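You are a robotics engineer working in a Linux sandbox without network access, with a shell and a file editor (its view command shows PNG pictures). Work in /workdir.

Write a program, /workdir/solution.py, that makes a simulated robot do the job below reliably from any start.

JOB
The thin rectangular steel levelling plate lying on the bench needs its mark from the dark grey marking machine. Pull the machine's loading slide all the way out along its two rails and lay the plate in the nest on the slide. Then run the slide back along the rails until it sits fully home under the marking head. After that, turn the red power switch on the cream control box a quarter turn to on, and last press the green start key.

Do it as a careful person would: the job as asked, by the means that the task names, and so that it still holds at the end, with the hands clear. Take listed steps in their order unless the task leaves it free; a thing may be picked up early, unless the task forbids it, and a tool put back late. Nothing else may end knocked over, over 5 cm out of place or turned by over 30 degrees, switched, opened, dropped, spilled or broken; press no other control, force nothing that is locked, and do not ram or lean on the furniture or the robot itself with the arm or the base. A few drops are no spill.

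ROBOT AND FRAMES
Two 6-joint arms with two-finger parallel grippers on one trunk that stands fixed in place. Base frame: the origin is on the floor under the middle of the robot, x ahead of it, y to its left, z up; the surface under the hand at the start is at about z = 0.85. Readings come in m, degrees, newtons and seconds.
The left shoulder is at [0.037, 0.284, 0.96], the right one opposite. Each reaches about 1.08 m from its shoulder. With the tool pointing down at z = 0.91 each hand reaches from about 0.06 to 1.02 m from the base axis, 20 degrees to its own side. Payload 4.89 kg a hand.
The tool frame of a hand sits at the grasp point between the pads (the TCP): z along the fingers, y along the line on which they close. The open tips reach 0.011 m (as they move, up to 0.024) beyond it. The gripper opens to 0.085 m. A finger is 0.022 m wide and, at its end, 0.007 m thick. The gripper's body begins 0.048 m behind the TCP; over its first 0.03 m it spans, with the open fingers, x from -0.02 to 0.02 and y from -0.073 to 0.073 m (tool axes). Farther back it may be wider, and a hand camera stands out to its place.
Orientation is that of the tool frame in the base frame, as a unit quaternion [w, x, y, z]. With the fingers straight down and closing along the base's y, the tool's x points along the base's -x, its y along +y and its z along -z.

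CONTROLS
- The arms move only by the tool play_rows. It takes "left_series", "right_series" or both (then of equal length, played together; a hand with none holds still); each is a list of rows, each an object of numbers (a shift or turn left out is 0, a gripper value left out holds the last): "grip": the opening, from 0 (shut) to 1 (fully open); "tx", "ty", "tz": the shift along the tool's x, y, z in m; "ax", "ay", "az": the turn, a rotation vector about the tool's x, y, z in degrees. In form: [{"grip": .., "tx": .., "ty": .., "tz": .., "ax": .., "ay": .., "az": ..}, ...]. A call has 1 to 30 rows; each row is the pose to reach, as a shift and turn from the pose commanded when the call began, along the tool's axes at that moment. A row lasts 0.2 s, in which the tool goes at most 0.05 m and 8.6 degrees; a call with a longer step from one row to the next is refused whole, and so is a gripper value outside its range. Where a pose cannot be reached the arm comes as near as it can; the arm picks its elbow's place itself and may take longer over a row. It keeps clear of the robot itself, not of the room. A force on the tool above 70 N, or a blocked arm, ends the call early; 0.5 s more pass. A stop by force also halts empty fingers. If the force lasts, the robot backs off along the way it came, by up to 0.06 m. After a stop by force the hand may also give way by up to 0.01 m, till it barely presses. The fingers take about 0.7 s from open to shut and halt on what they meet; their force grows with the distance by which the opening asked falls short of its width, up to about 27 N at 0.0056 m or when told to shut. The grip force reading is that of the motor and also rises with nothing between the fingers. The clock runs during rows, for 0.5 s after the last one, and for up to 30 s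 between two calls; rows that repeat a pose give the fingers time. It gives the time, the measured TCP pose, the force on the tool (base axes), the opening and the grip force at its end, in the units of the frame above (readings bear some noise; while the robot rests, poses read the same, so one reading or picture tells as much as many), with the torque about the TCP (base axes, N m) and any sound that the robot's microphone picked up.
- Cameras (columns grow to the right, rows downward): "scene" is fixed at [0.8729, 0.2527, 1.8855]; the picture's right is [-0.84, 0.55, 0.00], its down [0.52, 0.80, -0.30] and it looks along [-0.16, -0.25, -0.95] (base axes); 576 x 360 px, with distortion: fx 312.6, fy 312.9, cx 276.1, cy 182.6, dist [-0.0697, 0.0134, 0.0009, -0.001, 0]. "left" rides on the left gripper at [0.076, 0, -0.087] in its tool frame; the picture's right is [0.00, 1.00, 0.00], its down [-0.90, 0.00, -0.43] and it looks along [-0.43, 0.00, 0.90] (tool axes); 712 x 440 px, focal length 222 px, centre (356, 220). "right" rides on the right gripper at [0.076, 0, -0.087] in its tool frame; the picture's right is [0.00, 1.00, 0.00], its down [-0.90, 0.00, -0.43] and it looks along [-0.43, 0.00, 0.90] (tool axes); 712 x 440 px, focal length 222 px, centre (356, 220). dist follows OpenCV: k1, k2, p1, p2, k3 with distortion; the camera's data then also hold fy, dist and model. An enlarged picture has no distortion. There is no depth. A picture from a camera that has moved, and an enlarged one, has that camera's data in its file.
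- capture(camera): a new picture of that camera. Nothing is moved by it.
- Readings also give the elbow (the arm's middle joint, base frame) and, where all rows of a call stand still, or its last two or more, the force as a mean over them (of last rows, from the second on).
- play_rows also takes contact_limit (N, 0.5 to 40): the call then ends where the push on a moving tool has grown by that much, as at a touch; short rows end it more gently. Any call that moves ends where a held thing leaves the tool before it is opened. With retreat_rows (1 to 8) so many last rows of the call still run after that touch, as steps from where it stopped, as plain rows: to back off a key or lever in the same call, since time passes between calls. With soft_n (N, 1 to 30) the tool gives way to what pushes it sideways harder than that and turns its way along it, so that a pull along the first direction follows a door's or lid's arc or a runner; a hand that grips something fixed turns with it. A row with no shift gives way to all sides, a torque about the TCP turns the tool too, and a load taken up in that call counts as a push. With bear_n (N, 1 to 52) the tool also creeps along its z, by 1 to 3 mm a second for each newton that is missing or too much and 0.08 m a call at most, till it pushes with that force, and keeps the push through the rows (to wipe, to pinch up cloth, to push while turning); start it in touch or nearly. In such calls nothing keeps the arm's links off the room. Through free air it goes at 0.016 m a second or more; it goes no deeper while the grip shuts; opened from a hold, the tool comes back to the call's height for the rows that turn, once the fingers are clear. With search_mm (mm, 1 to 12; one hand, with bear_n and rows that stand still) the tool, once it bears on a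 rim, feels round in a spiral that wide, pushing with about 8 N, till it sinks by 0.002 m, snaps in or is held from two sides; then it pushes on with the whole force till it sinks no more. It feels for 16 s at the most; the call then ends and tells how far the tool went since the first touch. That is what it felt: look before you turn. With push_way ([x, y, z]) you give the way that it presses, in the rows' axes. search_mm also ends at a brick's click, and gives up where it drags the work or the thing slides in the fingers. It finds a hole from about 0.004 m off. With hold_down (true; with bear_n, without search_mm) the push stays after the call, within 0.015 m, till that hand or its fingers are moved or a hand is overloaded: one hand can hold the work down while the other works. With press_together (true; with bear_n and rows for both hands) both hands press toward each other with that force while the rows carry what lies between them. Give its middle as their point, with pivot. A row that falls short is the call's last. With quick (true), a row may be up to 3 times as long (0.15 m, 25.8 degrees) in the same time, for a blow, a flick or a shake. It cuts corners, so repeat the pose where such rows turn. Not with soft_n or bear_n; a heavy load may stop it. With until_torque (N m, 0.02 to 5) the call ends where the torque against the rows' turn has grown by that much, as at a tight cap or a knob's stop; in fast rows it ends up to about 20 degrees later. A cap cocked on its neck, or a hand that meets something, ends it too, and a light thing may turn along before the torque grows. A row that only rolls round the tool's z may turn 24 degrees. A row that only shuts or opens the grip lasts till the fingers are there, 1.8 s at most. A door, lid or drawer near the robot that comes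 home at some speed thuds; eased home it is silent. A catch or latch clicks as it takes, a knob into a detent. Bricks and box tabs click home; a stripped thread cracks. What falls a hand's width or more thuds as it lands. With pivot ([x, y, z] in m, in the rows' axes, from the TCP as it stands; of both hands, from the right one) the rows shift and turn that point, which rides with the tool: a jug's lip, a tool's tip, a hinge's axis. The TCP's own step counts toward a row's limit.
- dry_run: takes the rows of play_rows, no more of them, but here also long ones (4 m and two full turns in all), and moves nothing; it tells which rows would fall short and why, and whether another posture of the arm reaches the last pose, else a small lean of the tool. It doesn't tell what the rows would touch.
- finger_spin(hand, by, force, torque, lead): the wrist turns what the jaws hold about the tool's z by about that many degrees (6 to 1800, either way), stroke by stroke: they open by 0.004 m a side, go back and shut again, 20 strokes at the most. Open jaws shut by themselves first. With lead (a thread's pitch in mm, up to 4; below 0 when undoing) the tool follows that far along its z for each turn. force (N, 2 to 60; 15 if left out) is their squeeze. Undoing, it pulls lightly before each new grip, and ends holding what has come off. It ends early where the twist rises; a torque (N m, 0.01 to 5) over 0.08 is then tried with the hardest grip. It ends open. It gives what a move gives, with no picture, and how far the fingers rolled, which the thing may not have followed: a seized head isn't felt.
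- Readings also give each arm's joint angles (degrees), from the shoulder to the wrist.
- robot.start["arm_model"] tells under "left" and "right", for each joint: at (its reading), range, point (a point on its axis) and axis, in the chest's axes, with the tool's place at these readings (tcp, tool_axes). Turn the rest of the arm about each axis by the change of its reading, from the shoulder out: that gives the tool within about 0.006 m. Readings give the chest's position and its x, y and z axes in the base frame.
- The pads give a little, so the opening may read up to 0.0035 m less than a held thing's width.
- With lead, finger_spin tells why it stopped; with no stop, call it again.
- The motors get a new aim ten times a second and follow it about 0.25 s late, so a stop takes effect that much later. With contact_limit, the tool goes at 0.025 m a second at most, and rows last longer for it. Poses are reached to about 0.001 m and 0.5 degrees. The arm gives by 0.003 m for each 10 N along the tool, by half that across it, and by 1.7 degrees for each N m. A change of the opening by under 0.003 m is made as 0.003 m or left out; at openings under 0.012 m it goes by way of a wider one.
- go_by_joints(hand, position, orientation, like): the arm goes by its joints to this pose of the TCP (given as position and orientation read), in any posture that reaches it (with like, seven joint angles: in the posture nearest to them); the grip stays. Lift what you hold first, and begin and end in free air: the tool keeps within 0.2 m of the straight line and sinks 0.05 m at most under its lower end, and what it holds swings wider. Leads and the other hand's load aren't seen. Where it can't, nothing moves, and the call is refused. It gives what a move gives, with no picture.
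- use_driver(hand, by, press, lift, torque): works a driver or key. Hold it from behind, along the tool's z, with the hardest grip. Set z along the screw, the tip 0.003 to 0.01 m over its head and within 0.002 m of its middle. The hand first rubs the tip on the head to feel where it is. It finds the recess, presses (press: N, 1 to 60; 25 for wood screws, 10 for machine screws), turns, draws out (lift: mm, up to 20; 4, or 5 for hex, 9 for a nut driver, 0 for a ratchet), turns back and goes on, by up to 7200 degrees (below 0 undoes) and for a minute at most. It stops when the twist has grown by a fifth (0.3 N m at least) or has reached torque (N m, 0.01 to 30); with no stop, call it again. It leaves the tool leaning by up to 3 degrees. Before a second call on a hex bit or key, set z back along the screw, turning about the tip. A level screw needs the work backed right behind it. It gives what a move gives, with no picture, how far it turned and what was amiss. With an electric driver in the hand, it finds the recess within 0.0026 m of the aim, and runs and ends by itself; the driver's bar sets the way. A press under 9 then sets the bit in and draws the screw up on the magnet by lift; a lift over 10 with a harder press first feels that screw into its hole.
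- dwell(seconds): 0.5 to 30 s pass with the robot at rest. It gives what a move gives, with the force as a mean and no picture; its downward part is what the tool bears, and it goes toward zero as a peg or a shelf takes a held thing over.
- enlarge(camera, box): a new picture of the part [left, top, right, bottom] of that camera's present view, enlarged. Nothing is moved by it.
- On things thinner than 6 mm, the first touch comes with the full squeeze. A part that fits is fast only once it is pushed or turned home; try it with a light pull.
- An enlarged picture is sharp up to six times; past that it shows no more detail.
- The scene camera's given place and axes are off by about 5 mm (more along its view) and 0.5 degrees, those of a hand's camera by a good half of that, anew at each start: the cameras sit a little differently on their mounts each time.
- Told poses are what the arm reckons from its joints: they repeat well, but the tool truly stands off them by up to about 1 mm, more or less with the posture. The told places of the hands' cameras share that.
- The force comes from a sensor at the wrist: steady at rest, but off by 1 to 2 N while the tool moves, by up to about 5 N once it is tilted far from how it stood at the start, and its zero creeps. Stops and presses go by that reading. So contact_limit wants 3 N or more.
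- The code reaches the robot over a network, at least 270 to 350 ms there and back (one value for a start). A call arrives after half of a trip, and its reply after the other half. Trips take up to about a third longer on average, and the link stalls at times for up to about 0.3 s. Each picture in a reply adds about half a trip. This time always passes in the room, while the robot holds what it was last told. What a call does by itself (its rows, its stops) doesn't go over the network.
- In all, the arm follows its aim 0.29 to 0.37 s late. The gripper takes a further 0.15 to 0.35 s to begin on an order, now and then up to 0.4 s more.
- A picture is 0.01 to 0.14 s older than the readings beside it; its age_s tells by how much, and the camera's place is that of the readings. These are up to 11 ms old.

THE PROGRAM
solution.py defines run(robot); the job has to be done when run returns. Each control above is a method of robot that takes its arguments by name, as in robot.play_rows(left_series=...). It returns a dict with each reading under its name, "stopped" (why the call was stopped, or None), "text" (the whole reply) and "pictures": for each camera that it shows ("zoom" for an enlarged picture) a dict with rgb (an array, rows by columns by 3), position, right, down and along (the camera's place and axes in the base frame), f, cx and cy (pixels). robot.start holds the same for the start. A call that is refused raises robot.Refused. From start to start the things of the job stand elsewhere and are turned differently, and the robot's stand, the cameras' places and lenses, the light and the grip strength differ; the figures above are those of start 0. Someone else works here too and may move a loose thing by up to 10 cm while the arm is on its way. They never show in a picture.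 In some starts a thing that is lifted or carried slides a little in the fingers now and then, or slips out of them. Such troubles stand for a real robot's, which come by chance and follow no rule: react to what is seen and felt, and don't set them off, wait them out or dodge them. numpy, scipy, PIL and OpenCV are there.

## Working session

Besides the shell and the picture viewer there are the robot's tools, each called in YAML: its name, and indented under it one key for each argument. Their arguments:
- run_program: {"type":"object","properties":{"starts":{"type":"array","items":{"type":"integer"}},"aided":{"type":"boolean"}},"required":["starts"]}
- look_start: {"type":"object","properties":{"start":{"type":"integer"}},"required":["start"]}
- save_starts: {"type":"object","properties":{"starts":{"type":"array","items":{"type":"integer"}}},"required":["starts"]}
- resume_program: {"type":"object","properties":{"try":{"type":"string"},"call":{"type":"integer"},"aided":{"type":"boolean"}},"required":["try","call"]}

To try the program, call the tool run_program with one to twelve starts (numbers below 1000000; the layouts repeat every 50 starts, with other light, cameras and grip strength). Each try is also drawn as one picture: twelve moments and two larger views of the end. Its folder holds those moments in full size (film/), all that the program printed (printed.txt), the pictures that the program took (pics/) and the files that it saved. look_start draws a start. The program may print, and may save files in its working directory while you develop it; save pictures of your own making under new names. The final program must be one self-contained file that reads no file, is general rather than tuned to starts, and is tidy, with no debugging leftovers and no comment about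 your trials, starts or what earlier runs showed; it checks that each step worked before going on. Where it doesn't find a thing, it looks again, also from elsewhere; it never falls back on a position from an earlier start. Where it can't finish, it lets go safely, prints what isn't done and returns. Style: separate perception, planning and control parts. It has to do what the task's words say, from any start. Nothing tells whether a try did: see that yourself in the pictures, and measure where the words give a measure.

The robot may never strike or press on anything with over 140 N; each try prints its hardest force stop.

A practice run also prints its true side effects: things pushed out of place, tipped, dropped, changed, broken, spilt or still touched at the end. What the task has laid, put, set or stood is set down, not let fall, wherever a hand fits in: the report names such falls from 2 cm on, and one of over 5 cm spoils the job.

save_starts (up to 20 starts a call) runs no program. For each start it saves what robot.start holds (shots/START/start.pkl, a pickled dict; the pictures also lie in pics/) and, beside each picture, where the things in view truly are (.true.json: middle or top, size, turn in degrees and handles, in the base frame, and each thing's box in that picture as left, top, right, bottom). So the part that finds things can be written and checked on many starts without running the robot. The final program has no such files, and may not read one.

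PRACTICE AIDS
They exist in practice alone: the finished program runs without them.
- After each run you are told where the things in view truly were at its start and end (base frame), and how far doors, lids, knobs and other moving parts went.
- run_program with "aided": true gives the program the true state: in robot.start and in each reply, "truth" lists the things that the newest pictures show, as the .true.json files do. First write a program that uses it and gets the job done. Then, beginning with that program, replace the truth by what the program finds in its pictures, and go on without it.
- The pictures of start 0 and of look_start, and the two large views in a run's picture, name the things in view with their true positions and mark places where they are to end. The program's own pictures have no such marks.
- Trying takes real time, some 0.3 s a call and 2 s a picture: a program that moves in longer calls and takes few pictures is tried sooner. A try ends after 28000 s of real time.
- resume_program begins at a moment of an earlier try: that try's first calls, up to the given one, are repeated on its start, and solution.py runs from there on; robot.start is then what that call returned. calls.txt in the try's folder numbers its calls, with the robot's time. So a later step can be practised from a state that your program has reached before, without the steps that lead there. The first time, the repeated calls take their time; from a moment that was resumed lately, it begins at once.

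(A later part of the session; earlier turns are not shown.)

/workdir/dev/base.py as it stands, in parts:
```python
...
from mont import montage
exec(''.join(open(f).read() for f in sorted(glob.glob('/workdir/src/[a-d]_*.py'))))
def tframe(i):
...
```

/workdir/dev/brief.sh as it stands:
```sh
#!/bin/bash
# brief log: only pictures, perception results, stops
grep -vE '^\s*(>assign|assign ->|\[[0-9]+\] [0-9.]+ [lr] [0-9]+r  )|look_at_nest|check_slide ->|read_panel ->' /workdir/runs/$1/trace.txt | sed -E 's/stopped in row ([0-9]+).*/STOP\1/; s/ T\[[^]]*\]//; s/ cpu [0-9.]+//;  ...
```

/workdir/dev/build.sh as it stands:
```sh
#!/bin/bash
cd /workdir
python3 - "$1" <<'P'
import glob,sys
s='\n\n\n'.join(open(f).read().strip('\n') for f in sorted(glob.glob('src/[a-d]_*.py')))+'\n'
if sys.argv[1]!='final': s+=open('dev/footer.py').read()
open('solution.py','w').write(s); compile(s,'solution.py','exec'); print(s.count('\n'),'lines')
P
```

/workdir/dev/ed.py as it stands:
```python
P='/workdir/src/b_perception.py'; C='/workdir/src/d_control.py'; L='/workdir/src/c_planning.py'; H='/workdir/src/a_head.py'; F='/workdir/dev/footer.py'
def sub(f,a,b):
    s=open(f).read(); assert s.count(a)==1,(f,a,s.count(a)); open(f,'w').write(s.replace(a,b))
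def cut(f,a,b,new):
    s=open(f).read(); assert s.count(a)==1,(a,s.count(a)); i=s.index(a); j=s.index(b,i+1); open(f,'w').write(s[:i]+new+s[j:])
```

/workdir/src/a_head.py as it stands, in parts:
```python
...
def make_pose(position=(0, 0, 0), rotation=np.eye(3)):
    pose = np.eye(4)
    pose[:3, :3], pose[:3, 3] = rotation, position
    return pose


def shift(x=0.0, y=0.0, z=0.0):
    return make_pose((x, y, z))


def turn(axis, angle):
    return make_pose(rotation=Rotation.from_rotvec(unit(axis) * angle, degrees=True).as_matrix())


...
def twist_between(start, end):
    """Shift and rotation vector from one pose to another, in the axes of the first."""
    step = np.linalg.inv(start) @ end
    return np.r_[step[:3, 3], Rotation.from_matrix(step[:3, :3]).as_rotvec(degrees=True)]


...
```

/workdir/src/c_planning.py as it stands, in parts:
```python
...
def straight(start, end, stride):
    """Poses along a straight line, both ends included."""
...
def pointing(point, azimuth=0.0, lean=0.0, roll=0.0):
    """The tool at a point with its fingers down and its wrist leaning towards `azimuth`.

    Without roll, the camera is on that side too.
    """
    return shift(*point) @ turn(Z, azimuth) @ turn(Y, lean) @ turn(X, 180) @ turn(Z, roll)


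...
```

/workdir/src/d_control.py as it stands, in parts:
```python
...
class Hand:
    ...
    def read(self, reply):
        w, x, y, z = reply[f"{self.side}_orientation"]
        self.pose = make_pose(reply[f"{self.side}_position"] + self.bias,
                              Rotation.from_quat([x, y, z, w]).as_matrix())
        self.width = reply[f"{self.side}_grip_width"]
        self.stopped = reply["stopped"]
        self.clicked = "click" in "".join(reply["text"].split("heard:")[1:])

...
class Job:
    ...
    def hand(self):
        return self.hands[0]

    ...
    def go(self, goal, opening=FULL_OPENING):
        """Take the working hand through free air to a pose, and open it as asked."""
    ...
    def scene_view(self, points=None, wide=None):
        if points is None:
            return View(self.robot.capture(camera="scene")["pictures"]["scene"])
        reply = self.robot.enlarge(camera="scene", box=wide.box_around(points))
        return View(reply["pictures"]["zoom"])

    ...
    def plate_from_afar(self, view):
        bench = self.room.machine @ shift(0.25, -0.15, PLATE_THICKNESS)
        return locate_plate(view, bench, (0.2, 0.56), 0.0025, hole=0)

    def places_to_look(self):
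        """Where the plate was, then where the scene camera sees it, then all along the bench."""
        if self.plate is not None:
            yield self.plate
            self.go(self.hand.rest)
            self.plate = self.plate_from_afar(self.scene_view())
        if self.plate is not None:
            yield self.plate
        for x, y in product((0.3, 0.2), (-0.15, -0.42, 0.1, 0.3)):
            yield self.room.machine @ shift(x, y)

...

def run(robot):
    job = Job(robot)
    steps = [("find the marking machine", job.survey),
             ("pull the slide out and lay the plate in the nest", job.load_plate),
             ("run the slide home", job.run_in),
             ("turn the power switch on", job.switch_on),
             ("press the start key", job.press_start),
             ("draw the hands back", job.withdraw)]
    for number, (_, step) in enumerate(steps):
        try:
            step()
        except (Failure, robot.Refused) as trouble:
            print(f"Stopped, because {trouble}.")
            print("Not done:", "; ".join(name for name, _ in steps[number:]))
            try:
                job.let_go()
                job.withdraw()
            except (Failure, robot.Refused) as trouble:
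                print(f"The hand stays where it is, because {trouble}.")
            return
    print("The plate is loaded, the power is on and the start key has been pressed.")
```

resume_program:
  try: "012_start7"
  call: 90
  aided: true

```text
start 7: the program ran to its end; ended at 206 s after 16 calls; force stops 0; side effects: none; picture: runs/013_start7/film.png
truly, at the start (base frame, m): dot-peen marker loading slide middle [0.871, -0.065, 0.894], slid to 0.0 (shut 0.0, open 0.17); one hundred by fifty millimetre levelling plate middle [0.81, 0.121, 0.851], turned -46.0 degrees; dot-peen marker power switch middle [0.684, -0.146, 0.916], turned to 0.0 degrees (shut 0.0, open 90.0); dot-peen marker start key middle [0.589, -0.25, 0.92], slid to -0.0 (shut 0.0, open 0.005); dot-peen marker text dial middle [0.634, -0.196, 0.916], turned to -0.0 degrees (shut 0.0, open 90.0); dot-peen marker stylus middle [0.877, -0.071, 1.046], slid to 0.0 (shut 0.0, open 0.047); caps drawer middle [0.704, 0.004, 0.688], slid to 0.0 (shut 0.0, open 0.464)
truly, at the end (base frame, m): dot-peen marker loading slide middle [0.871, -0.065, 0.894], slid to 0.0 (shut 0.0, open 0.17); one hundred by fifty millimetre levelling plate middle [0.875, -0.069, 0.903], turned -135.0 degrees; dot-peen marker power switch middle [0.684, -0.146, 0.916], turned to 89.6 degrees (shut 0.0, open 90.0); dot-peen marker start key middle [0.589, -0.25, 0.92], slid to -0.0 (shut 0.0, open 0.005); dot-peen marker text dial middle [0.634, -0.196, 0.916], turned to -0.0 degrees (shut 0.0, open 90.0); caps drawer middle [0.704, 0.004, 0.688], slid to 0.0 (shut 0.0, open 0.464); dot-peen marker stylus middle [0.877, -0.071, 1.045], slid to 0.0003 (shut 0.0, open 0.047); bushes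 drawer middle [0.702, 0.006, 0.572], slid to 0.0 (shut 0.0, open 0.464)
truly, parts that move: dot-peen marker loading slide slides from 0 (shut) to 170 (open) mm: 0 at the start, 0 to 170 on the way, 0 at the end; dot-peen marker power switch turns from 0 (shut) to 90 (open) degrees: 0 at the start, 0 to 90 on the way, 89.6 at the end; dot-peen marker start key slides from 0 (shut) to 5 (open) mm: -0 at the start, -0 to 4.4 on the way, -0 at the end; dot-peen marker text dial turns from 0 (shut) to 90 (open) degrees: -0 at the start, -0 to -0 on the way, -0 at the end; dot-peen marker stylus slides from 0 (shut) to 47 (open) mm: 0 at the start, 0 to 45.6 on the way, 0.3 at the end; caps drawer slides from 0 (shut) to 464 (open) mm: 0 at the start, 0 to 0 on the way, 0 at the end; bushes drawer slides from 0 (shut) to 464 (open) mm: 0 at the start, 0 to 0 on the way, 0 at the end
0 [('dot-peen marker loading slide', 0.0), ('dot-peen marker power switch', 89.6), ('dot-peen marker start key', -0.0), ('dot-peen marker text dial', -0.0), ('caps drawer', 0.0), ('dot-peen marker stylus', 0.0456), ('bushes drawer', 0.0)]
182.8 []
1 [('dot-peen marker loading slide', 0.0), ('dot-peen marker power switch', 89.6), ('dot-peen marker start key', -0.0), ('dot-peen marker text dial', -0.0), ('caps drawer', 0.0), ('dot-peen marker stylus', 0.0003), ('bushes drawer', 0.0)]
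186.0 []
2 [('dot-peen marker loading slide', 0.0), ('dot-peen marker power switch', 89.6), ('dot-peen marker start key', -0.0), ('dot-peen marker text dial', -0.0), ('caps drawer', 0.0), ('dot-peen marker stylus', 0.0003), ('bushes drawer', 0.0)]
189.3 []
3 [('dot-peen marker loading slide', 0.0), ('dot-peen marker power switch', 89.6), ('dot-peen marker start key', -0.0), ('dot-peen marker text dial', -0.0), ('caps drawer', 0.0), ('dot-peen marker stylus', 0.0003), ('bushes drawer', 0.0)]
192.5 []
4 [('dot-peen marker loading slide', 0.0), ('dot-peen marker power switch', 89.6), ('dot-peen marker start key', -0.0), ('dot-peen marker text dial', -0.0), ('caps drawer', 0.0), ('dot-peen marker stylus', 0.0003), ('bushes drawer', 0.0)]
195.7 []
5 [('dot-peen marker loading slide', 0.0), ('dot-peen marker power switch', 89.6), ('dot-peen marker start key', -0.0), ('dot-peen marker text dial', -0.0), ('caps drawer', 0.0), ('dot-peen marker stylus', 0.0003), ('bushes drawer', 0.0)]
198.9 []
6 [('dot-peen marker loading slide', 0.0), ('dot-peen marker power switch', 89.6), ('dot-peen marker start key', -0.0), ('dot-peen marker text dial', -0.0), ('caps drawer', 0.0), ('dot-peen marker stylus', 0.0003), ('bushes drawer', 0.0)]
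202.2 []
7 [('dot-peen marker loading slide', 0.0), ('dot-peen marker power switch', 89.6), ('dot-peen marker start key', -0.0), ('dot-peen marker text dial', -0.0), ('caps drawer', 0.0), ('dot-peen marker stylus', 0.0003), ('bushes drawer', 0.0)]
205.4 []
```

```bash
cd /workdir; ls runs/013_start7/pics | tail -20; cat > solution.py <<'E'
E
python3 - <<'E'
import glob
s='\n\n\n'.join(open(f).read().strip('\n') for f in sorted(glob.glob('/workdir/src/[a-d]_*.py')))+'\n'
s+='''

def run(robot):
    import pickle
    from PIL import Image
    # after the key press: go back to the panel view and watch
    class R:
        pass
    st=robot.start
    side='left'
    w,x,y,z=st['left_orientation']
    pose=make_pose(st['left_position'],Rotation.from_quat([x,y,z,w]).as_matrix())
    M=shift(0.877,-0.071,0.85)@turn(Z,135)
    goal=M@pointing((0.135,0.26,0.135),0,45)
    rows=[dict(zip(ROW_KEYS,twist_between(pose,p).tolist())) for p in straight(pose,goal,0.035)[1:]]
    for r in rows: r['grip']=1.0
    d=robot.play_rows(left_series=rows); print(d['clock'])
    ims=[]
    for i in range(12):
        r=robot.enlarge(camera='left',box=[200,40,520,240])
        print(i,[ t.get('now') for t in r.get('truth',[]) if 'stylus' in t['name']], r['text'][:200].replace('\\n',' | '))
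        ims.append(np.array(Image.fromarray(r['pictures']['zoom']['rgb']).resize((356,220))))
        d=robot.dwell(seconds=0.5); print(d['clock'],[l for l in d['text'].split('\\n') if 'heard' in l])
    Image.fromarray(np.vstack([np.hstack(ims[i:i+4]) for i in (0,4,8)])).save('watch.png')
'''
open('/workdir/solution.py','w').write(s)
E
grep -n "machine\|find_nest\|locate_nest ->" runs/012_start4/trace.txt | head -5; cat runs/012_start4/calls.txt | tail -8
```

```text
117_zoom.json
117_zoom.png
119_scene.json
119_scene.png
121_scene.json
121_scene.png
123_scene.json
123_scene.png
125_scene.json
125_scene.png
127_scene.json
127_scene.png
129_scene.json
129_scene.png
131_zoom.json
131_zoom.png
8:  locate_nest -> [840.5 -26.2 901.9][134.6  -0.    0. ] W[840.5 -26.2 901.9] h134.6 cpu 0.1
19:  locate_nest -> [-6.8  6.2 51.5][ 0.3  0.  -0. ] W[840.8 -35.3 901.5] h134.9 cpu 0.1
50:      locate_nest -> [170.3  -0.8  50.6][-0. -0.  0.] W[721.1  85.8 900.6] h134.9 cpu 0.1
74:      locate_nest -> [170.3  -0.9  50.6][-0.1 -0.   0. ] W[721.2  85.9 900.6] h134.8 cpu 0.0
88:      locate_nest -> [170.4  -0.6  50.7][-0. -0.  0.] W[721.   85.8 900.7] h134.9 cpu 0.0
75 149.5 s play_rows
76 151.1 s play_rows
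77 152.5 s play_rows
78 155.6 s play_rows
79 156.7 s play_rows
80 158.1 s play_rows
81 163.9 s play_rows
82 166.1 s play_rows
```

```bash
cd /workdir; sed -i 's/M=shift(0.877,-0.071,0.85)@turn(Z,135)/M=shift(0.8408,-0.0353,0.85)@turn(Z,135)/' solution.py; grep -n "M=shift" solution.py
```

```text
1492:    M=shift(0.8408,-0.0353,0.85)@turn(Z,135)
```

resume_program:
  try: "012_start4"
  call: 80
  aided: true

```text
start 4: the program ran to its end; ended at 182 s after 25 calls; force stops 0; side effects: none; picture: runs/014_start4/film.png
truly, at the start (base frame, m): dot-peen marker loading slide middle [0.835, -0.029, 0.894], slid to 0.0 (shut 0.0, open 0.17); one hundred by fifty millimetre levelling plate middle [0.931, 0.385, 0.851], turned 15.0 degrees; dot-peen marker marking nest top [0.841, -0.035, 0.9], turned -135.0 degrees; dot-peen marker power switch middle [0.648, -0.111, 0.916], turned to 0.0 degrees (shut 0.0, open 90.0); dot-peen marker start key middle [0.554, -0.214, 0.92], slid to -0.0 (shut 0.0, open 0.005); dot-peen marker text dial middle [0.599, -0.16, 0.916], turned to -0.0 degrees (shut 0.0, open 90.0); dot-peen marker stylus middle [0.841, -0.035, 1.046], slid to 0.0 (shut 0.0, open 0.047)
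truly, at the end (base frame, m): dot-peen marker loading slide middle [0.835, -0.029, 0.894], slid to 0.0 (shut 0.0, open 0.17); one hundred by fifty millimetre levelling plate middle [0.84, -0.034, 0.903], turned 45.0 degrees; dot-peen marker marking nest top [0.841, -0.035, 0.9], turned -135.0 degrees; dot-peen marker power switch middle [0.648, -0.111, 0.916], turned to 90.0 degrees (shut 0.0, open 90.0); dot-peen marker start key middle [0.554, -0.214, 0.92], slid to -0.0 (shut 0.0, open 0.005); dot-peen marker text dial middle [0.599, -0.16, 0.916], turned to -0.0 degrees (shut 0.0, open 90.0); dot-peen marker stylus middle [0.841, -0.035, 1.045], slid to 0.0003 (shut 0.0, open 0.047); caps drawer middle [0.668, 0.04, 0.688], slid to 0.0 (shut 0.0, open 0.464)
truly, parts that move: dot-peen marker loading slide slides from 0 (shut) to 170 (open) mm: 0 at the start, 0 to 170 on the way, 0 at the end; dot-peen marker power switch turns from 0 (shut) to 90 (open) degrees: 0 at the start, 0 to 90 on the way, 90 at the end; dot-peen marker start key slides from 0 (shut) to 5 (open) mm: -0 at the start, -0 to 4.3 on the way, -0 at the end; dot-peen marker text dial turns from 0 (shut) to 90 (open) degrees: -0 at the start, -0 to -0 on the way, -0 at the end; dot-peen marker stylus slides from 0 (shut) to 47 (open) mm: 0 at the start, 0 to 45.6 on the way, 0.3 at the end; caps drawer slides from 0 (shut) to 464 (open) mm: 0 at the start, 0 to 0 on the way, 0 at the end; tip dresser dressing head slides from 0 (shut) to 112 (open) mm: -0 at the start, -0 to -0 on the way, -0 at the end; tip dresser power switch turns from 0 (shut) to 90 (open) degrees: 0 at the start, 0 to 0 on the way, 0 at the end
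159.7
0 [0.0003] 2.20 times; it has an f, cx and cy of its own
161.5 []
1 [0.0003] 2.20 times; it has an f, cx and cy of its own
163.3 []
2 [0.0003] 2.20 times; it has an f, cx and cy of its own
165.2 []
3 [0.0003] 2.20 times; it has an f, cx and cy of its own
167.0 []
4 [0.0003] 2.20 times; it has an f, cx and cy of its own
168.8 []
5 [0.0003] 2.20 times; it has an f, cx and cy of its own
170.7 []
6 [0.0003] 2.20 times; it has an f, cx and cy of its own
172.5 []
7 [0.0003] 2.20 times; it has an f, cx and cy of its own
174.3 []
8 [0.0003] 2.20 times; it has an f, cx and cy of its own
176.1 []
9 [0.0003] 2.20 times; it has an f, cx and cy of its own
177.8 []
10 [0.0003] 2.20 times; it has an f, cx and cy of its own
179.7 []
11 [0.0003] 2.20 times; it has an f, cx and cy of its own
181.4 []
```

View /workdir/runs/014_start4/watch.png

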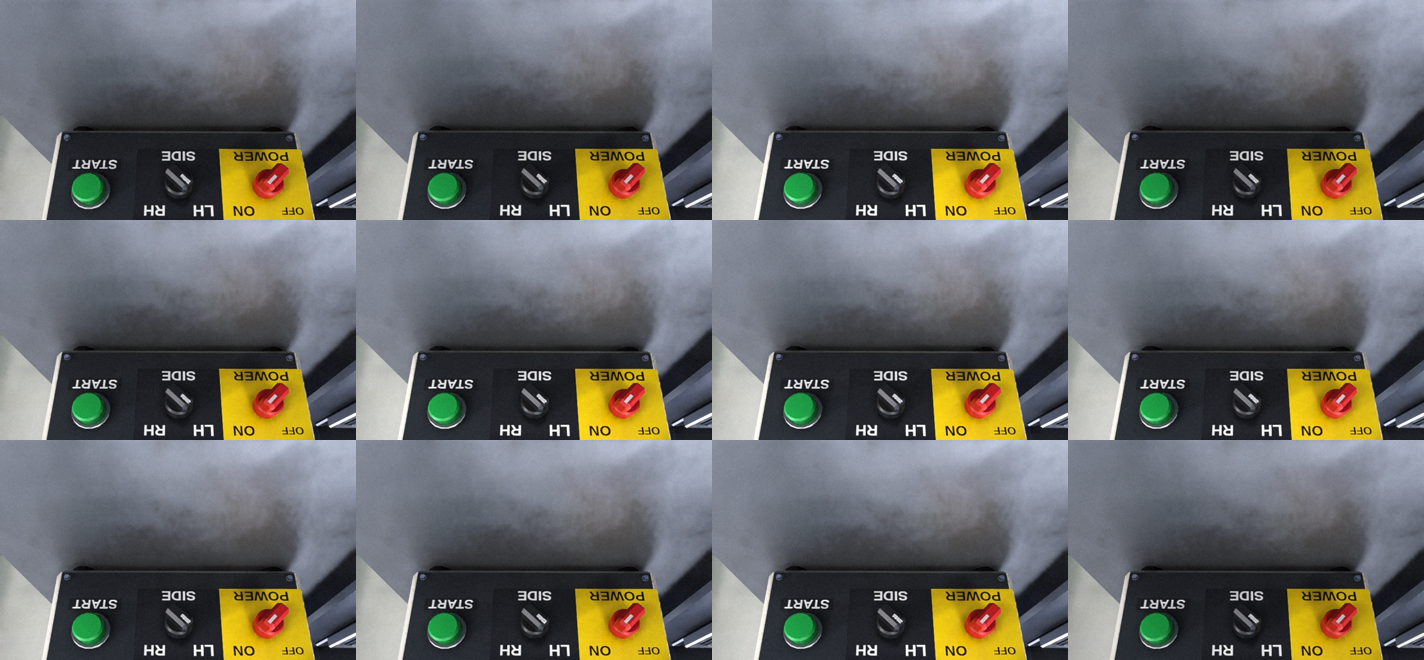

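```bash
cd /workdir; dev/build.sh; for s in 1 4 6 7 8 9 10 11; do echo == $s; grep -E 'nest support|calib|support \[\[|is_seated|nest_is_loaded|confirm_plate|locate_held' runs/012_start$s/trace.txt | grep -v '>calib' | sed -E 's/^ +//; s/ cpu.*//; s/ W\[.*//; s/\], \[.*//' | cut -c1-90 | tr '\n' ';' ; echo; done
```

```text
1558 lines
== 1
nest support [0.8, 0.36, 0.47, 0.46, 0.35];support [[1.0, 0.92, 1.0, 1.0, 0.9;calib [-1.66, -0.45, 0.79, 0.01, -0.06, -0.05];nest support [0.95, 0.54, 0.95, 0.21, 0.24];support [[1.0, 1.0, 1.0, 1.0, 1.0;support [[1.0, 1.0, 1.0, 1.0, 1.0;nest support [1.0, 0.44, 1.0, 0.34, 0.29];confirm_plate -> [263.9  60.6   3.3][-136.2    0.    -0. ];support [[1.0, 1.0, 1.0, 0.67, 1.0;locate_held_plate -> [169.5   0.1  67. ][-89.5   0.2   0.1];nest support [0.49];nest support [0.89];support [[1.0, 0.96, 1.0, 1.0, 0.95;is_seated -> True;nest support [0.84, 0.6, 0.73, 0.29, 0.21];nest_is_loaded -> True;
== 4
nest support [0.78, 0.44, 0.53, 0.27, 0.18];support [[1.0, 1.0, 1.0, 1.0, 0.5;calib [-3.04, -2.62, -2.89, 0.02, -0.08, -0.08];nest support [0.92, 0.56, 0.86, 0.46, 0.22];support [[1.0, 1.0, 1.0, 1.0, 1.0;nest support [1.0, 0.36, 1.0, 0.34, 0.29];confirm_plate -> [ 234.3 -360.5    2.6][-120.     0.1    0. ];support [[1.0, 0.96, 0.92, 1.0, 1.0;locate_held_plate -> [173.2  -0.2  68. ][-89.9   0.1   0. ];nest support [0.44];nest support [0.9];support [[1.0, 0.4, 1.0, 1.0, 1.0;is_seated -> True;nest support [0.91, 0.76, 0.92, 0.21, 0.28];nest_is_loaded -> True;
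== 6
nest support [0.51, 0.27, 0.34, 0.2, 0.14];support [[1.0, 1.0, 1.0, 1.0, 1.0;calib [-0.02, 0.78, 3.79, -0.01, -0.03, -0.03];nest support [0.99, 0.99, 0.99, 0.24, 0.24];support [[1.0, 1.0, 1.0, 1.0, 1.0;nest support [1.0, 0.47, 0.34, 0.34, 0.27];confirm_plate -> [ 346.9 -325.9    2.6][10.4 -0.1 -0. ];support [[1.0, 1.0, 1.0, 1.0, 1.0;confirm_plate -> [ 169.1 -140.7    2.6][-89.4  -0.   -0. ];nest support [1.0];support [[0.04, 0.8, 0.92, 0.08, 0.0;support [[0.76, 0.04, 0.83, 0.83, 0.0;nest support [1.0];support [[0.88, 0.04, 0.92, 0.5, 0.15;support [[0.6, 0.76, 0.42, 1.0, 0.15;nest support [1.0];support [[0.08, 0.8, 0.0, 0.83, 0.0;support [[0.76, 0.76, 0.83, 0.75, 0.05;nest support [1.0];support [[0.04, 0.84, 0.92, 0.5, 0.0;support [[0.56, 0.8, 0.83, 0.42, 0.0;support [[1.0, 1.0, 1.0, 1.0, 1.0;confirm_plate -> [ 168.3 -140.     2.8][-87.4  -0.   -0. ];support [[1.0, 1.0, 1.0, 0.92, 1.0;locate_held_plate -> [170.2  -0.9  69.2][-89.8  -0.1  -0.1];nest support [0.46];nest support [0.94];support [[1.0, 1.0, 1.0, 1.0, 1.0;is_seated -> True;nest support [0.88, 0.89, 0.69, 0.23, 0.26];nest_is_loaded -> True;
== 7
nest support [0.64, 0.31, 0.29, 0.26, 0.22];support [[1.0, 0.48, 1.0, 1.0, 1.0;calib [0.59, -1.36, -0.12, 0.0, 0.06, 0.09];nest support [0.96, 0.73, 0.53, 0.44, 0.2];support [[1.0, 1.0, 1.0, 1.0, 0.65;support [[1.0, 1.0, 1.0, 1.0, 1.0;nest support [1.0, 1.0, 0.44, 0.24, 0.31];confirm_plate -> [ 178.7 -145.2    3.3][-0.8  0.1  0. ];support [[1.0, 1.0, 1.0, 0.92, 0.95;locate_held_plate -> [169.3   1.   68.3][-90.1  -0.2   0.3];nest support [0.47];nest support [0.91];support [[1.0, 1.0, 0.75, 1.0, 1.0;is_seated -> True;nest support [0.87, 0.95, 0.61, 0.26, 0.21];nest_is_loaded -> True;
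== 8
nest support [0.84, 0.27, 0.36, 0.21, 0.28];support [[1.0, 1.0, 1.0, 1.0, 1.0;calib [0.83, -0.99, 1.43, 0.01, -0.01, -0.03];nest support [0.91, 0.91, 0.92, 0.19, 0.22];support [[1.0, 1.0, 1.0, 1.0, 1.0;nest support [1.0, 0.51, 0.37, 1.0, 0.26];confirm_plate -> [ 369.  -286.3    3.2][-140.1    0.    -0. ];support [[0.8, 1.0, 0.92, 1.0, 0.9;locate_held_plate -> [169.8   0.6  67.2][-90.2   0.    0.1];nest support [0.5];nest support [0.85];support [[1.0, 1.0, 1.0, 1.0, 0.95;is_seated -> True;nest support [0.86, 0.88, 0.75, 0.23, 0.26];nest_is_loaded -> True;calib [-5.2, -2.23, 4.8, 0.05, -0.06, 0.06];
== 9
nest support [0.91, 0.65, 0.29, 0.16, 0.34];support [[1.0, 1.0, 1.0, 1.0, 1.0;calib [2.44, -0.28, -1.98, 0.0, -0.03, -0.15];nest support [0.91, 0.56, 0.79, 0.22, 0.55];support [[1.0, 1.0, 1.0, 1.0, 1.0;support [[1.0, 1.0, 1.0, 1.0, 1.0;nest support [1.0, 1.0, 1.0, 0.34, 0.3];confirm_plate -> [ 344.3 -400.8    2.9][ 8.4 -0.1  0. ];support [[0.72, 1.0, 0.83, 1.0, 1.0;locate_held_plate -> [174.  -1.  69.][-90.1  -0.   -0.1];nest support [0.45];nest support [0.9, 0.34];support [[1.0, 0.84, 1.0, 1.0, 1.0;is_seated -> True;nest support [0.75, 0.76, 0.71, 0.19, 0.23];nest_is_loaded -> True;
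== 10
nest support [0.45, 0.26, 0.31, 0.26, 0.27];nest support [0.17, 0.26, 0.19, 0.11, 0.14];nest support [0.23, 0.25, 0.18, 0.18, 0.15];nest support [0.18, 0.17, 0.2, 0.17, 0.11];nest support [0.11, 0.15, 0.09, 0.19, 0.16];nest support [0.46, 0.41, 0.46, 0.74, 0.19];support [[1.0, 1.0, 1.0, 1.0, 0.75;calib [0.5, -1.58, 4.64, 0.03, -0.02, -0.05];nest support [0.96, 0.64, 0.88, 0.43, 0.22];support [[1.0, 1.0, 1.0, 1.0, 0.95;nest support [1.0, 0.34, 0.4, 0.34, 0.34];confirm_plate -> [ 318.  -304.6    2.9][27.  0.  0.];support [[1.0, 1.0, 1.0, 0.92, 1.0;locate_held_plate -> [173.8  -1.4  68.1][90.1 -0.2  0. ];nest support [0.42, 0.12];nest support [0.92, 0.31];support [[1.0, 1.0, 1.0, 1.0, 0.8;is_seated -> True;nest support [0.81, 0.69, 0.86, 0.2, 0.27];nest_is_loaded -> True;
== 11
nest support [0.7, 0.33, 0.36, 0.39, 0.24];support [[1.0, 1.0, 1.0, 1.0, 1.0;calib [1.22, -2.23, -0.33, 0.03, 0.02, -0.0];nest support [0.97, 0.68, 0.57, 0.26, 0.41];support [[1.0, 1.0, 1.0, 1.0, 0.95;support [[1.0, 1.0, 1.0, 1.0, 1.0;nest support [1.0, 1.0, 0.37, 0.26, 0.27];confirm_plate -> [ 367.3 -455.7    2.6][-105.3   -0.    -0. ];support [[1.0, 1.0, 1.0, 1.0, 1.0;locate_held_plate -> [173.2  -0.4  68.1][-89.8   0.2   0.1];nest support [0.46];nest support [0.92];support [[1.0, 0.72, 1.0, 1.0, 0.9;is_seated -> True;nest support [0.85, 0.56, 0.43, 0.24, 0.44];nest_is_loaded -> True;
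```

```bash
cd /workdir; dev/brief.sh 012_start6 | sed -n '/>transfer_plate/,/>run_in/p' | head -90; grep -n "carry_plate" -A6 runs/012_start6/trace.txt | cut -c1-260
```

```text
>transfer_plate t=54.1
>pick_plate t=54.1
[28] enlarge left TRUE plate [0.895, 0.441, 0.851] yaw -35.0 tilt 0 slide 0.17
confirm_plate -> [ 346.9 -325.9    2.6][10.4 -0.1 -0. ] W[895.3 441.7 852.6] h145.5
[31] 66.6 l 7r {'contact_limit': 4} [ 346.8 -325.5   16. ][10.2  0.2 -0.2] w0.0703 F[0.8, 0.5, 3.2]  
pick_plate -> [ 669.6  618.8 -831.9][-135.1    0.  -180. ] W[-0.  -0.  18.1] h-0.0
>carry_plate t=70.5
>set_down t=82.8
carry_plate -> False
transfer_plate -> False
>find_plate t=84.3
[41] capture left TRUE plate [0.891, 0.184, 0.851] yaw -134.0 tilt 0 slide 0.17
locate_posts -> ()
support [[1.0, 1.0, 1.0, 1.0, 1.0], [1.0, 0.84, 1.0, 0.92, 0.3]]
locate_plate -> [ 169.  -140.8    3. ][-89.6   0.   -0. ] W[890.6 185.  853. ] h45.5
find_plate -> [ 169.  -140.8    3. ][-89.6   0.    0. ] W[890.6 185.  853. ] h45.5
>make_room t=89.4
make_room -> False
>transfer_plate t=89.4
>pick_plate t=89.4
[44] enlarge left TRUE plate [0.891, 0.184, 0.851] yaw -134.0 tilt 0 slide 0.17
confirm_plate -> [ 169.1 -140.7    2.6][-89.4  -0.   -0. ] W[890.5 185.1 852.6] h45.7
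[47] 100.0 l 8r {'contact_limit': 4} [ 168.4 -140.6   16. ][-89.3  -0.1  -0.3] w0.0703 F[1.7, 1.0, 3.4]  
pick_plate -> [ 669.6  618.8 -831.9][-135.1    0.  -180. ] W[-0.   0.  18.1] h-0.0
>carry_plate t=103.9
>set_down t=107.2
carry_plate -> False
transfer_plate -> True
>seat_plate t=108.8
>find_plate_on_slide t=108.8
[55] enlarge left TRUE plate [0.891, 0.183, 0.851] yaw -132.0 tilt 0 slide 0.17
locate_nest -> [169.1  -1.2  51.3][-0.1 -0.  -0. ] W[792.1  86.2 901.3] h135.0
nest support [1.0]
support [[0.04, 0.8, 0.92, 0.08, 0.0], [0.76, 0.08, 0.92, 0.0, 0.0]]
support [[0.76, 0.04, 0.83, 0.83, 0.0], [0.76, 0.08, 0.75, 0.83, 0.0]]
locate_plate_on_slide -> None
[56] capture left TRUE plate [0.891, 0.183, 0.851] yaw -132.0 tilt 0 slide 0.17
locate_nest -> [169.2  -1.2  51.1][-0. -0. -0.] W[792.   86.2 901.1] h135.1
nest support [1.0]
support [[0.88, 0.04, 0.92, 0.5, 0.15], [0.04, 0.84, 0.92, 0.58, 0.0]]
support [[0.6, 0.76, 0.42, 1.0, 0.15], [0.44, 0.84, 0.83, 0.75, 0.05]]
locate_plate_on_slide -> None
[58] enlarge left TRUE plate [0.891, 0.183, 0.851] yaw -132.0 tilt 0 slide 0.17
locate_nest -> [169.   -0.4  51.6][-0.1  0.  -0. ] W[791.6  85.5 901.6] h135.1
nest support [1.0]
support [[0.08, 0.8, 0.0, 0.83, 0.0], [0.8, 0.08, 0.0, 0.83, 0.0]]
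support [[0.76, 0.76, 0.83, 0.75, 0.05], [0.76, 0.76, 0.75, 0.58, 0.15]]
locate_plate_on_slide -> None
[59] capture left TRUE plate [0.891, 0.183, 0.851] yaw -132.0 tilt 0 slide 0.17
locate_nest -> [168.9  -0.4  51. ][-0.  0.  0.] W[791.7  85.5 901. ] h135.1
nest support [1.0]
support [[0.04, 0.84, 0.92, 0.5, 0.0], [0.0, 0.84, 0.92, 0.25, 0.0]]
support [[0.56, 0.8, 0.83, 0.42, 0.0], [0.8, 0.76, 0.75, 0.25, 0.0]]
locate_plate_on_slide -> None
find_plate_on_slide -> (None, [168.9   0.   50. ][0. 0. 0.] W[791.4  85.2 900. ] h135.1)
seat_plate -> False
>find_plate t=119.0
[61] capture left TRUE plate [0.891, 0.183, 0.851] yaw -132.0 tilt 0 slide 0.17
locate_posts -> ()
support [[1.0, 1.0, 1.0, 1.0, 1.0], [1.0, 0.96, 1.0, 0.92, 0.15]]
locate_plate -> [ 168.2 -139.9    3.1][-87.4  -0.    0. ] W[890.6 183.9 853.1] h47.7
find_plate -> [ 168.2 -139.9    3. ][-87.4   0.    0. ] W[890.6 183.9 853. ] h47.7
>make_room t=122.4
make_room -> False
>transfer_plate t=122.4
>pick_plate t=122.4
[64] enlarge left TRUE plate [0.891, 0.183, 0.851] yaw -132.0 tilt 0 slide 0.17
confirm_plate -> [ 168.3 -140.     2.8][-87.4  -0.   -0. ] W[890.6 184.  852.8] h47.7
[67] 134.2 l 7r {'contact_limit': 4} [ 168.  -139.7   15.9][-87.2  -0.3   0. ] w0.0703 F[-0.7, -0.1, 3.2]  
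pick_plate -> [ 669.6  618.8 -831.9][-135.1    0.  -180. ] W[ 0.   0.  18.1] h0.0
>carry_plate t=137.8
carry_plate -> True
>lay_plate t=142.5
[72] enlarge left TRUE plate [0.791, 0.085, 0.918] yaw -135.0 tilt 0 slide 0.17
support [[1.0, 1.0, 1.0, 0.92, 1.0], [1.0, 1.0, 1.0, 0.92, 1.0]]
locate_held_plate -> [170.2  -0.9  69.2][-89.8  -0.1  -0.1] W[791.1  86.7 919.2] h45.3
locate_nest -> [169.1  -1.4  51.4][ 0. -0. -0.] W[792.2  86.4 901.4] h135.2
nest support [0.46]
>set_down t=147.8
[77] 149.8 l 23r {'contact_limit': 4} [170.3  -0.9  74. ][-89.9  -0.1  -0. ] w0.05 F[0.4, -0.5, 0.3]  STOP6
transfer_plate -> True
>seat_plate t=152.8
>find_plate_on_slide t=152.8
[82] enlarge left TRUE plate [0.791, 0.087, 0.903] yaw -135.0 tilt 4 slide 0.17
locate_nest -> [168.9  -1.3  51.3][-0.1 -0.  -0. ] W[792.3  86.1 901.3] h135.1
nest support [0.94]
support [[1.0, 1.0, 1.0, 1.0, 1.0], [1.0, 1.0, 1.0, 1.0, 1.0]]
locate_plate_on_slide -> [170.9  -1.9  54.9][90.2  0.1 -3.5] W[791.4  88.  904.9] h-134.6
find_plate_on_slide -> ([170.9  -1.9  54.9][90.2  0.   0. ] W[791.4  88.  904.9] h-134.6, [168.9  -1.3  51.3][-0.1  0.   0. ] W[792.3  86.1 901.3] h135.1)
is_seated -> True
65:    >carry_plate t=70.5
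66-      [34] 71.6 l 1r  [ 346.2 -325.    34.5][10.4 -0.1 -0.1] w0.05 F[0.5, -0.2, -1.7] T[0.03, 0.09, -0.01]  
67-      [35] 75.9 l 17r  [ 265.9 -242.6   36.2][-34.6  -0.1   0.2] w0.05 F[0.3, -0.1, -1.2] T[0.01, 0.1, 0.0]  
68-      [36] 80.2 l 17r  [ 187.7 -159.1   35. ][-79.6  -0.4  -0.3] w0.05 F[0.3, 0.3, -0.8] T[-0.06, 0.1, 0.01]  
69-      [37] 82.8 l 16r  [ 168.3 -121.5   87.1][-90.1  -0.1   0.1] w0.0172 F[-0.1, 0.4, -0.3] T[-0.07, 0.03, 0.0]  stopped in row 10 (left hand): the held thing left the tool; the commanded pose is now the measured one
70-      >set_down t=82.8
71:    carry_plate -> False
72-    [38] 84.3 l 3r  [ 168.5 -121.2  136.6][-90.1  -0.1   0.2] w0.0 F[0.3, 0.1, -0.3] T[-0.02, 0.05, 0.0]  
73-  transfer_plate -> False
74-  >find_plate t=84.3
75-    [39] 87.2 l 10r  [ 201.4 -155.2  177. ][-45.2  15.2  -0.1] w0.0 F[-0.7, 0.0, -0.2] T[-0.03, -0.06, 0.02]  
76-    [40] 89.4 l 1r  [ 201.4 -155.2  177. ][-45.3  15.2  -0.1] w0.0853 F[-0.6, -0.2, -0.5] T[-0.01, -0.05, 0.02]  
77-    [41] capture left TRUE plate [0.891, 0.184, 0.851] yaw -134.0 tilt 0 slide 0.17
--
96:    >carry_plate t=103.9
97-      [50] 105.0 l 1r  [ 168.4 -139.7   33.5][-89.3   0.1   0. ] w0.05 F[0.4, 0.5, -1.7] T[-0.09, 0.1, 0.0]  
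98-      [51] 107.2 l 13r  [ 168.2 -103.7   86.6][-89.8  -0.    0.1] w0.0132 F[0.4, 0.0, -0.6] T[-0.01, 0.1, -0.01]  stopped in row 8 (left hand): the held thing left the tool; the commanded pose is now the measured one
99-      >set_down t=107.2
100:    carry_plate -> False
101-    [52] 108.8 l 3r  [ 168.1 -103.8  136.8][-89.8   0.1   0. ] w0.0 F[0.0, 0.0, -0.2] T[-0.01, 0.04, 0.0]  
102-  transfer_plate -> True
103-  >seat_plate t=108.8
104-    >find_plate_on_slide t=108.8
105-      [53] 110.5 l 4r  [168.6   0.7 129.6][-89.8  -0.    0.1] w0.0 F[0.6, 0.2, 0.1] T[-0.02, 0.14, 0.0]  
106-      [54] 112.4 l 1r  [168.4   0.8 130. ][-89.8   0.1   0. ] w0.0853 F[0.1, 0.2, 0.2] T[-0.03, 0.07, 0.0]  
--
155:    >carry_plate t=137.8
156-      [70] 138.9 l 1r  [ 168.  -139.    34.1][-87.6  -0.1  -0. ] w0.05 F[0.1, -0.3, -1.5] T[0.05, 0.04, -0.01]  
157-      [71] 142.5 l 13r  [169.2   0.3  87.2][-89.9  -0.1  -0.1] w0.05 F[0.2, 0.0, -0.9] T[0.0, 0.08, 0.02]  
158:    carry_plate -> True
159-    >lay_plate t=142.5
160-      [72] enlarge left TRUE plate [0.791, 0.085, 0.918] yaw -135.0 tilt 0 slide 0.17
161-        support [[1.0, 1.0, 1.0, 0.92, 1.0], [1.0, 1.0, 1.0, 0.92, 1.0]]
162-      locate_held_plate -> [170.2  -0.9  69.2][-89.8  -0.1  -0.1] W[791.1  86.7 919.2] h45.3 cpu 0.2
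163-      locate_nest -> [169.1  -1.4  51.4][ 0. -0. -0.] W[792.2  86.4 901.4] h135.2 cpu 0.0
164-        nest support [0.46]
```

```bash
cd /workdir/dev; python3 - <<'E'
from ed import *
sub(C,'''            yield self.plate
            self.go(self.hand.rest)
            self.plate = self.plate_from_afar(self.scene_view())
        if self.plate is not None:
''','''            yield self.plate
        self.go(self.hand.rest)
        self.plate = self.plate_from_afar(self.scene_view())
        if self.plate is not None:
''')
E
cd ..; dev/build.sh
```

```text
1558 lines
```

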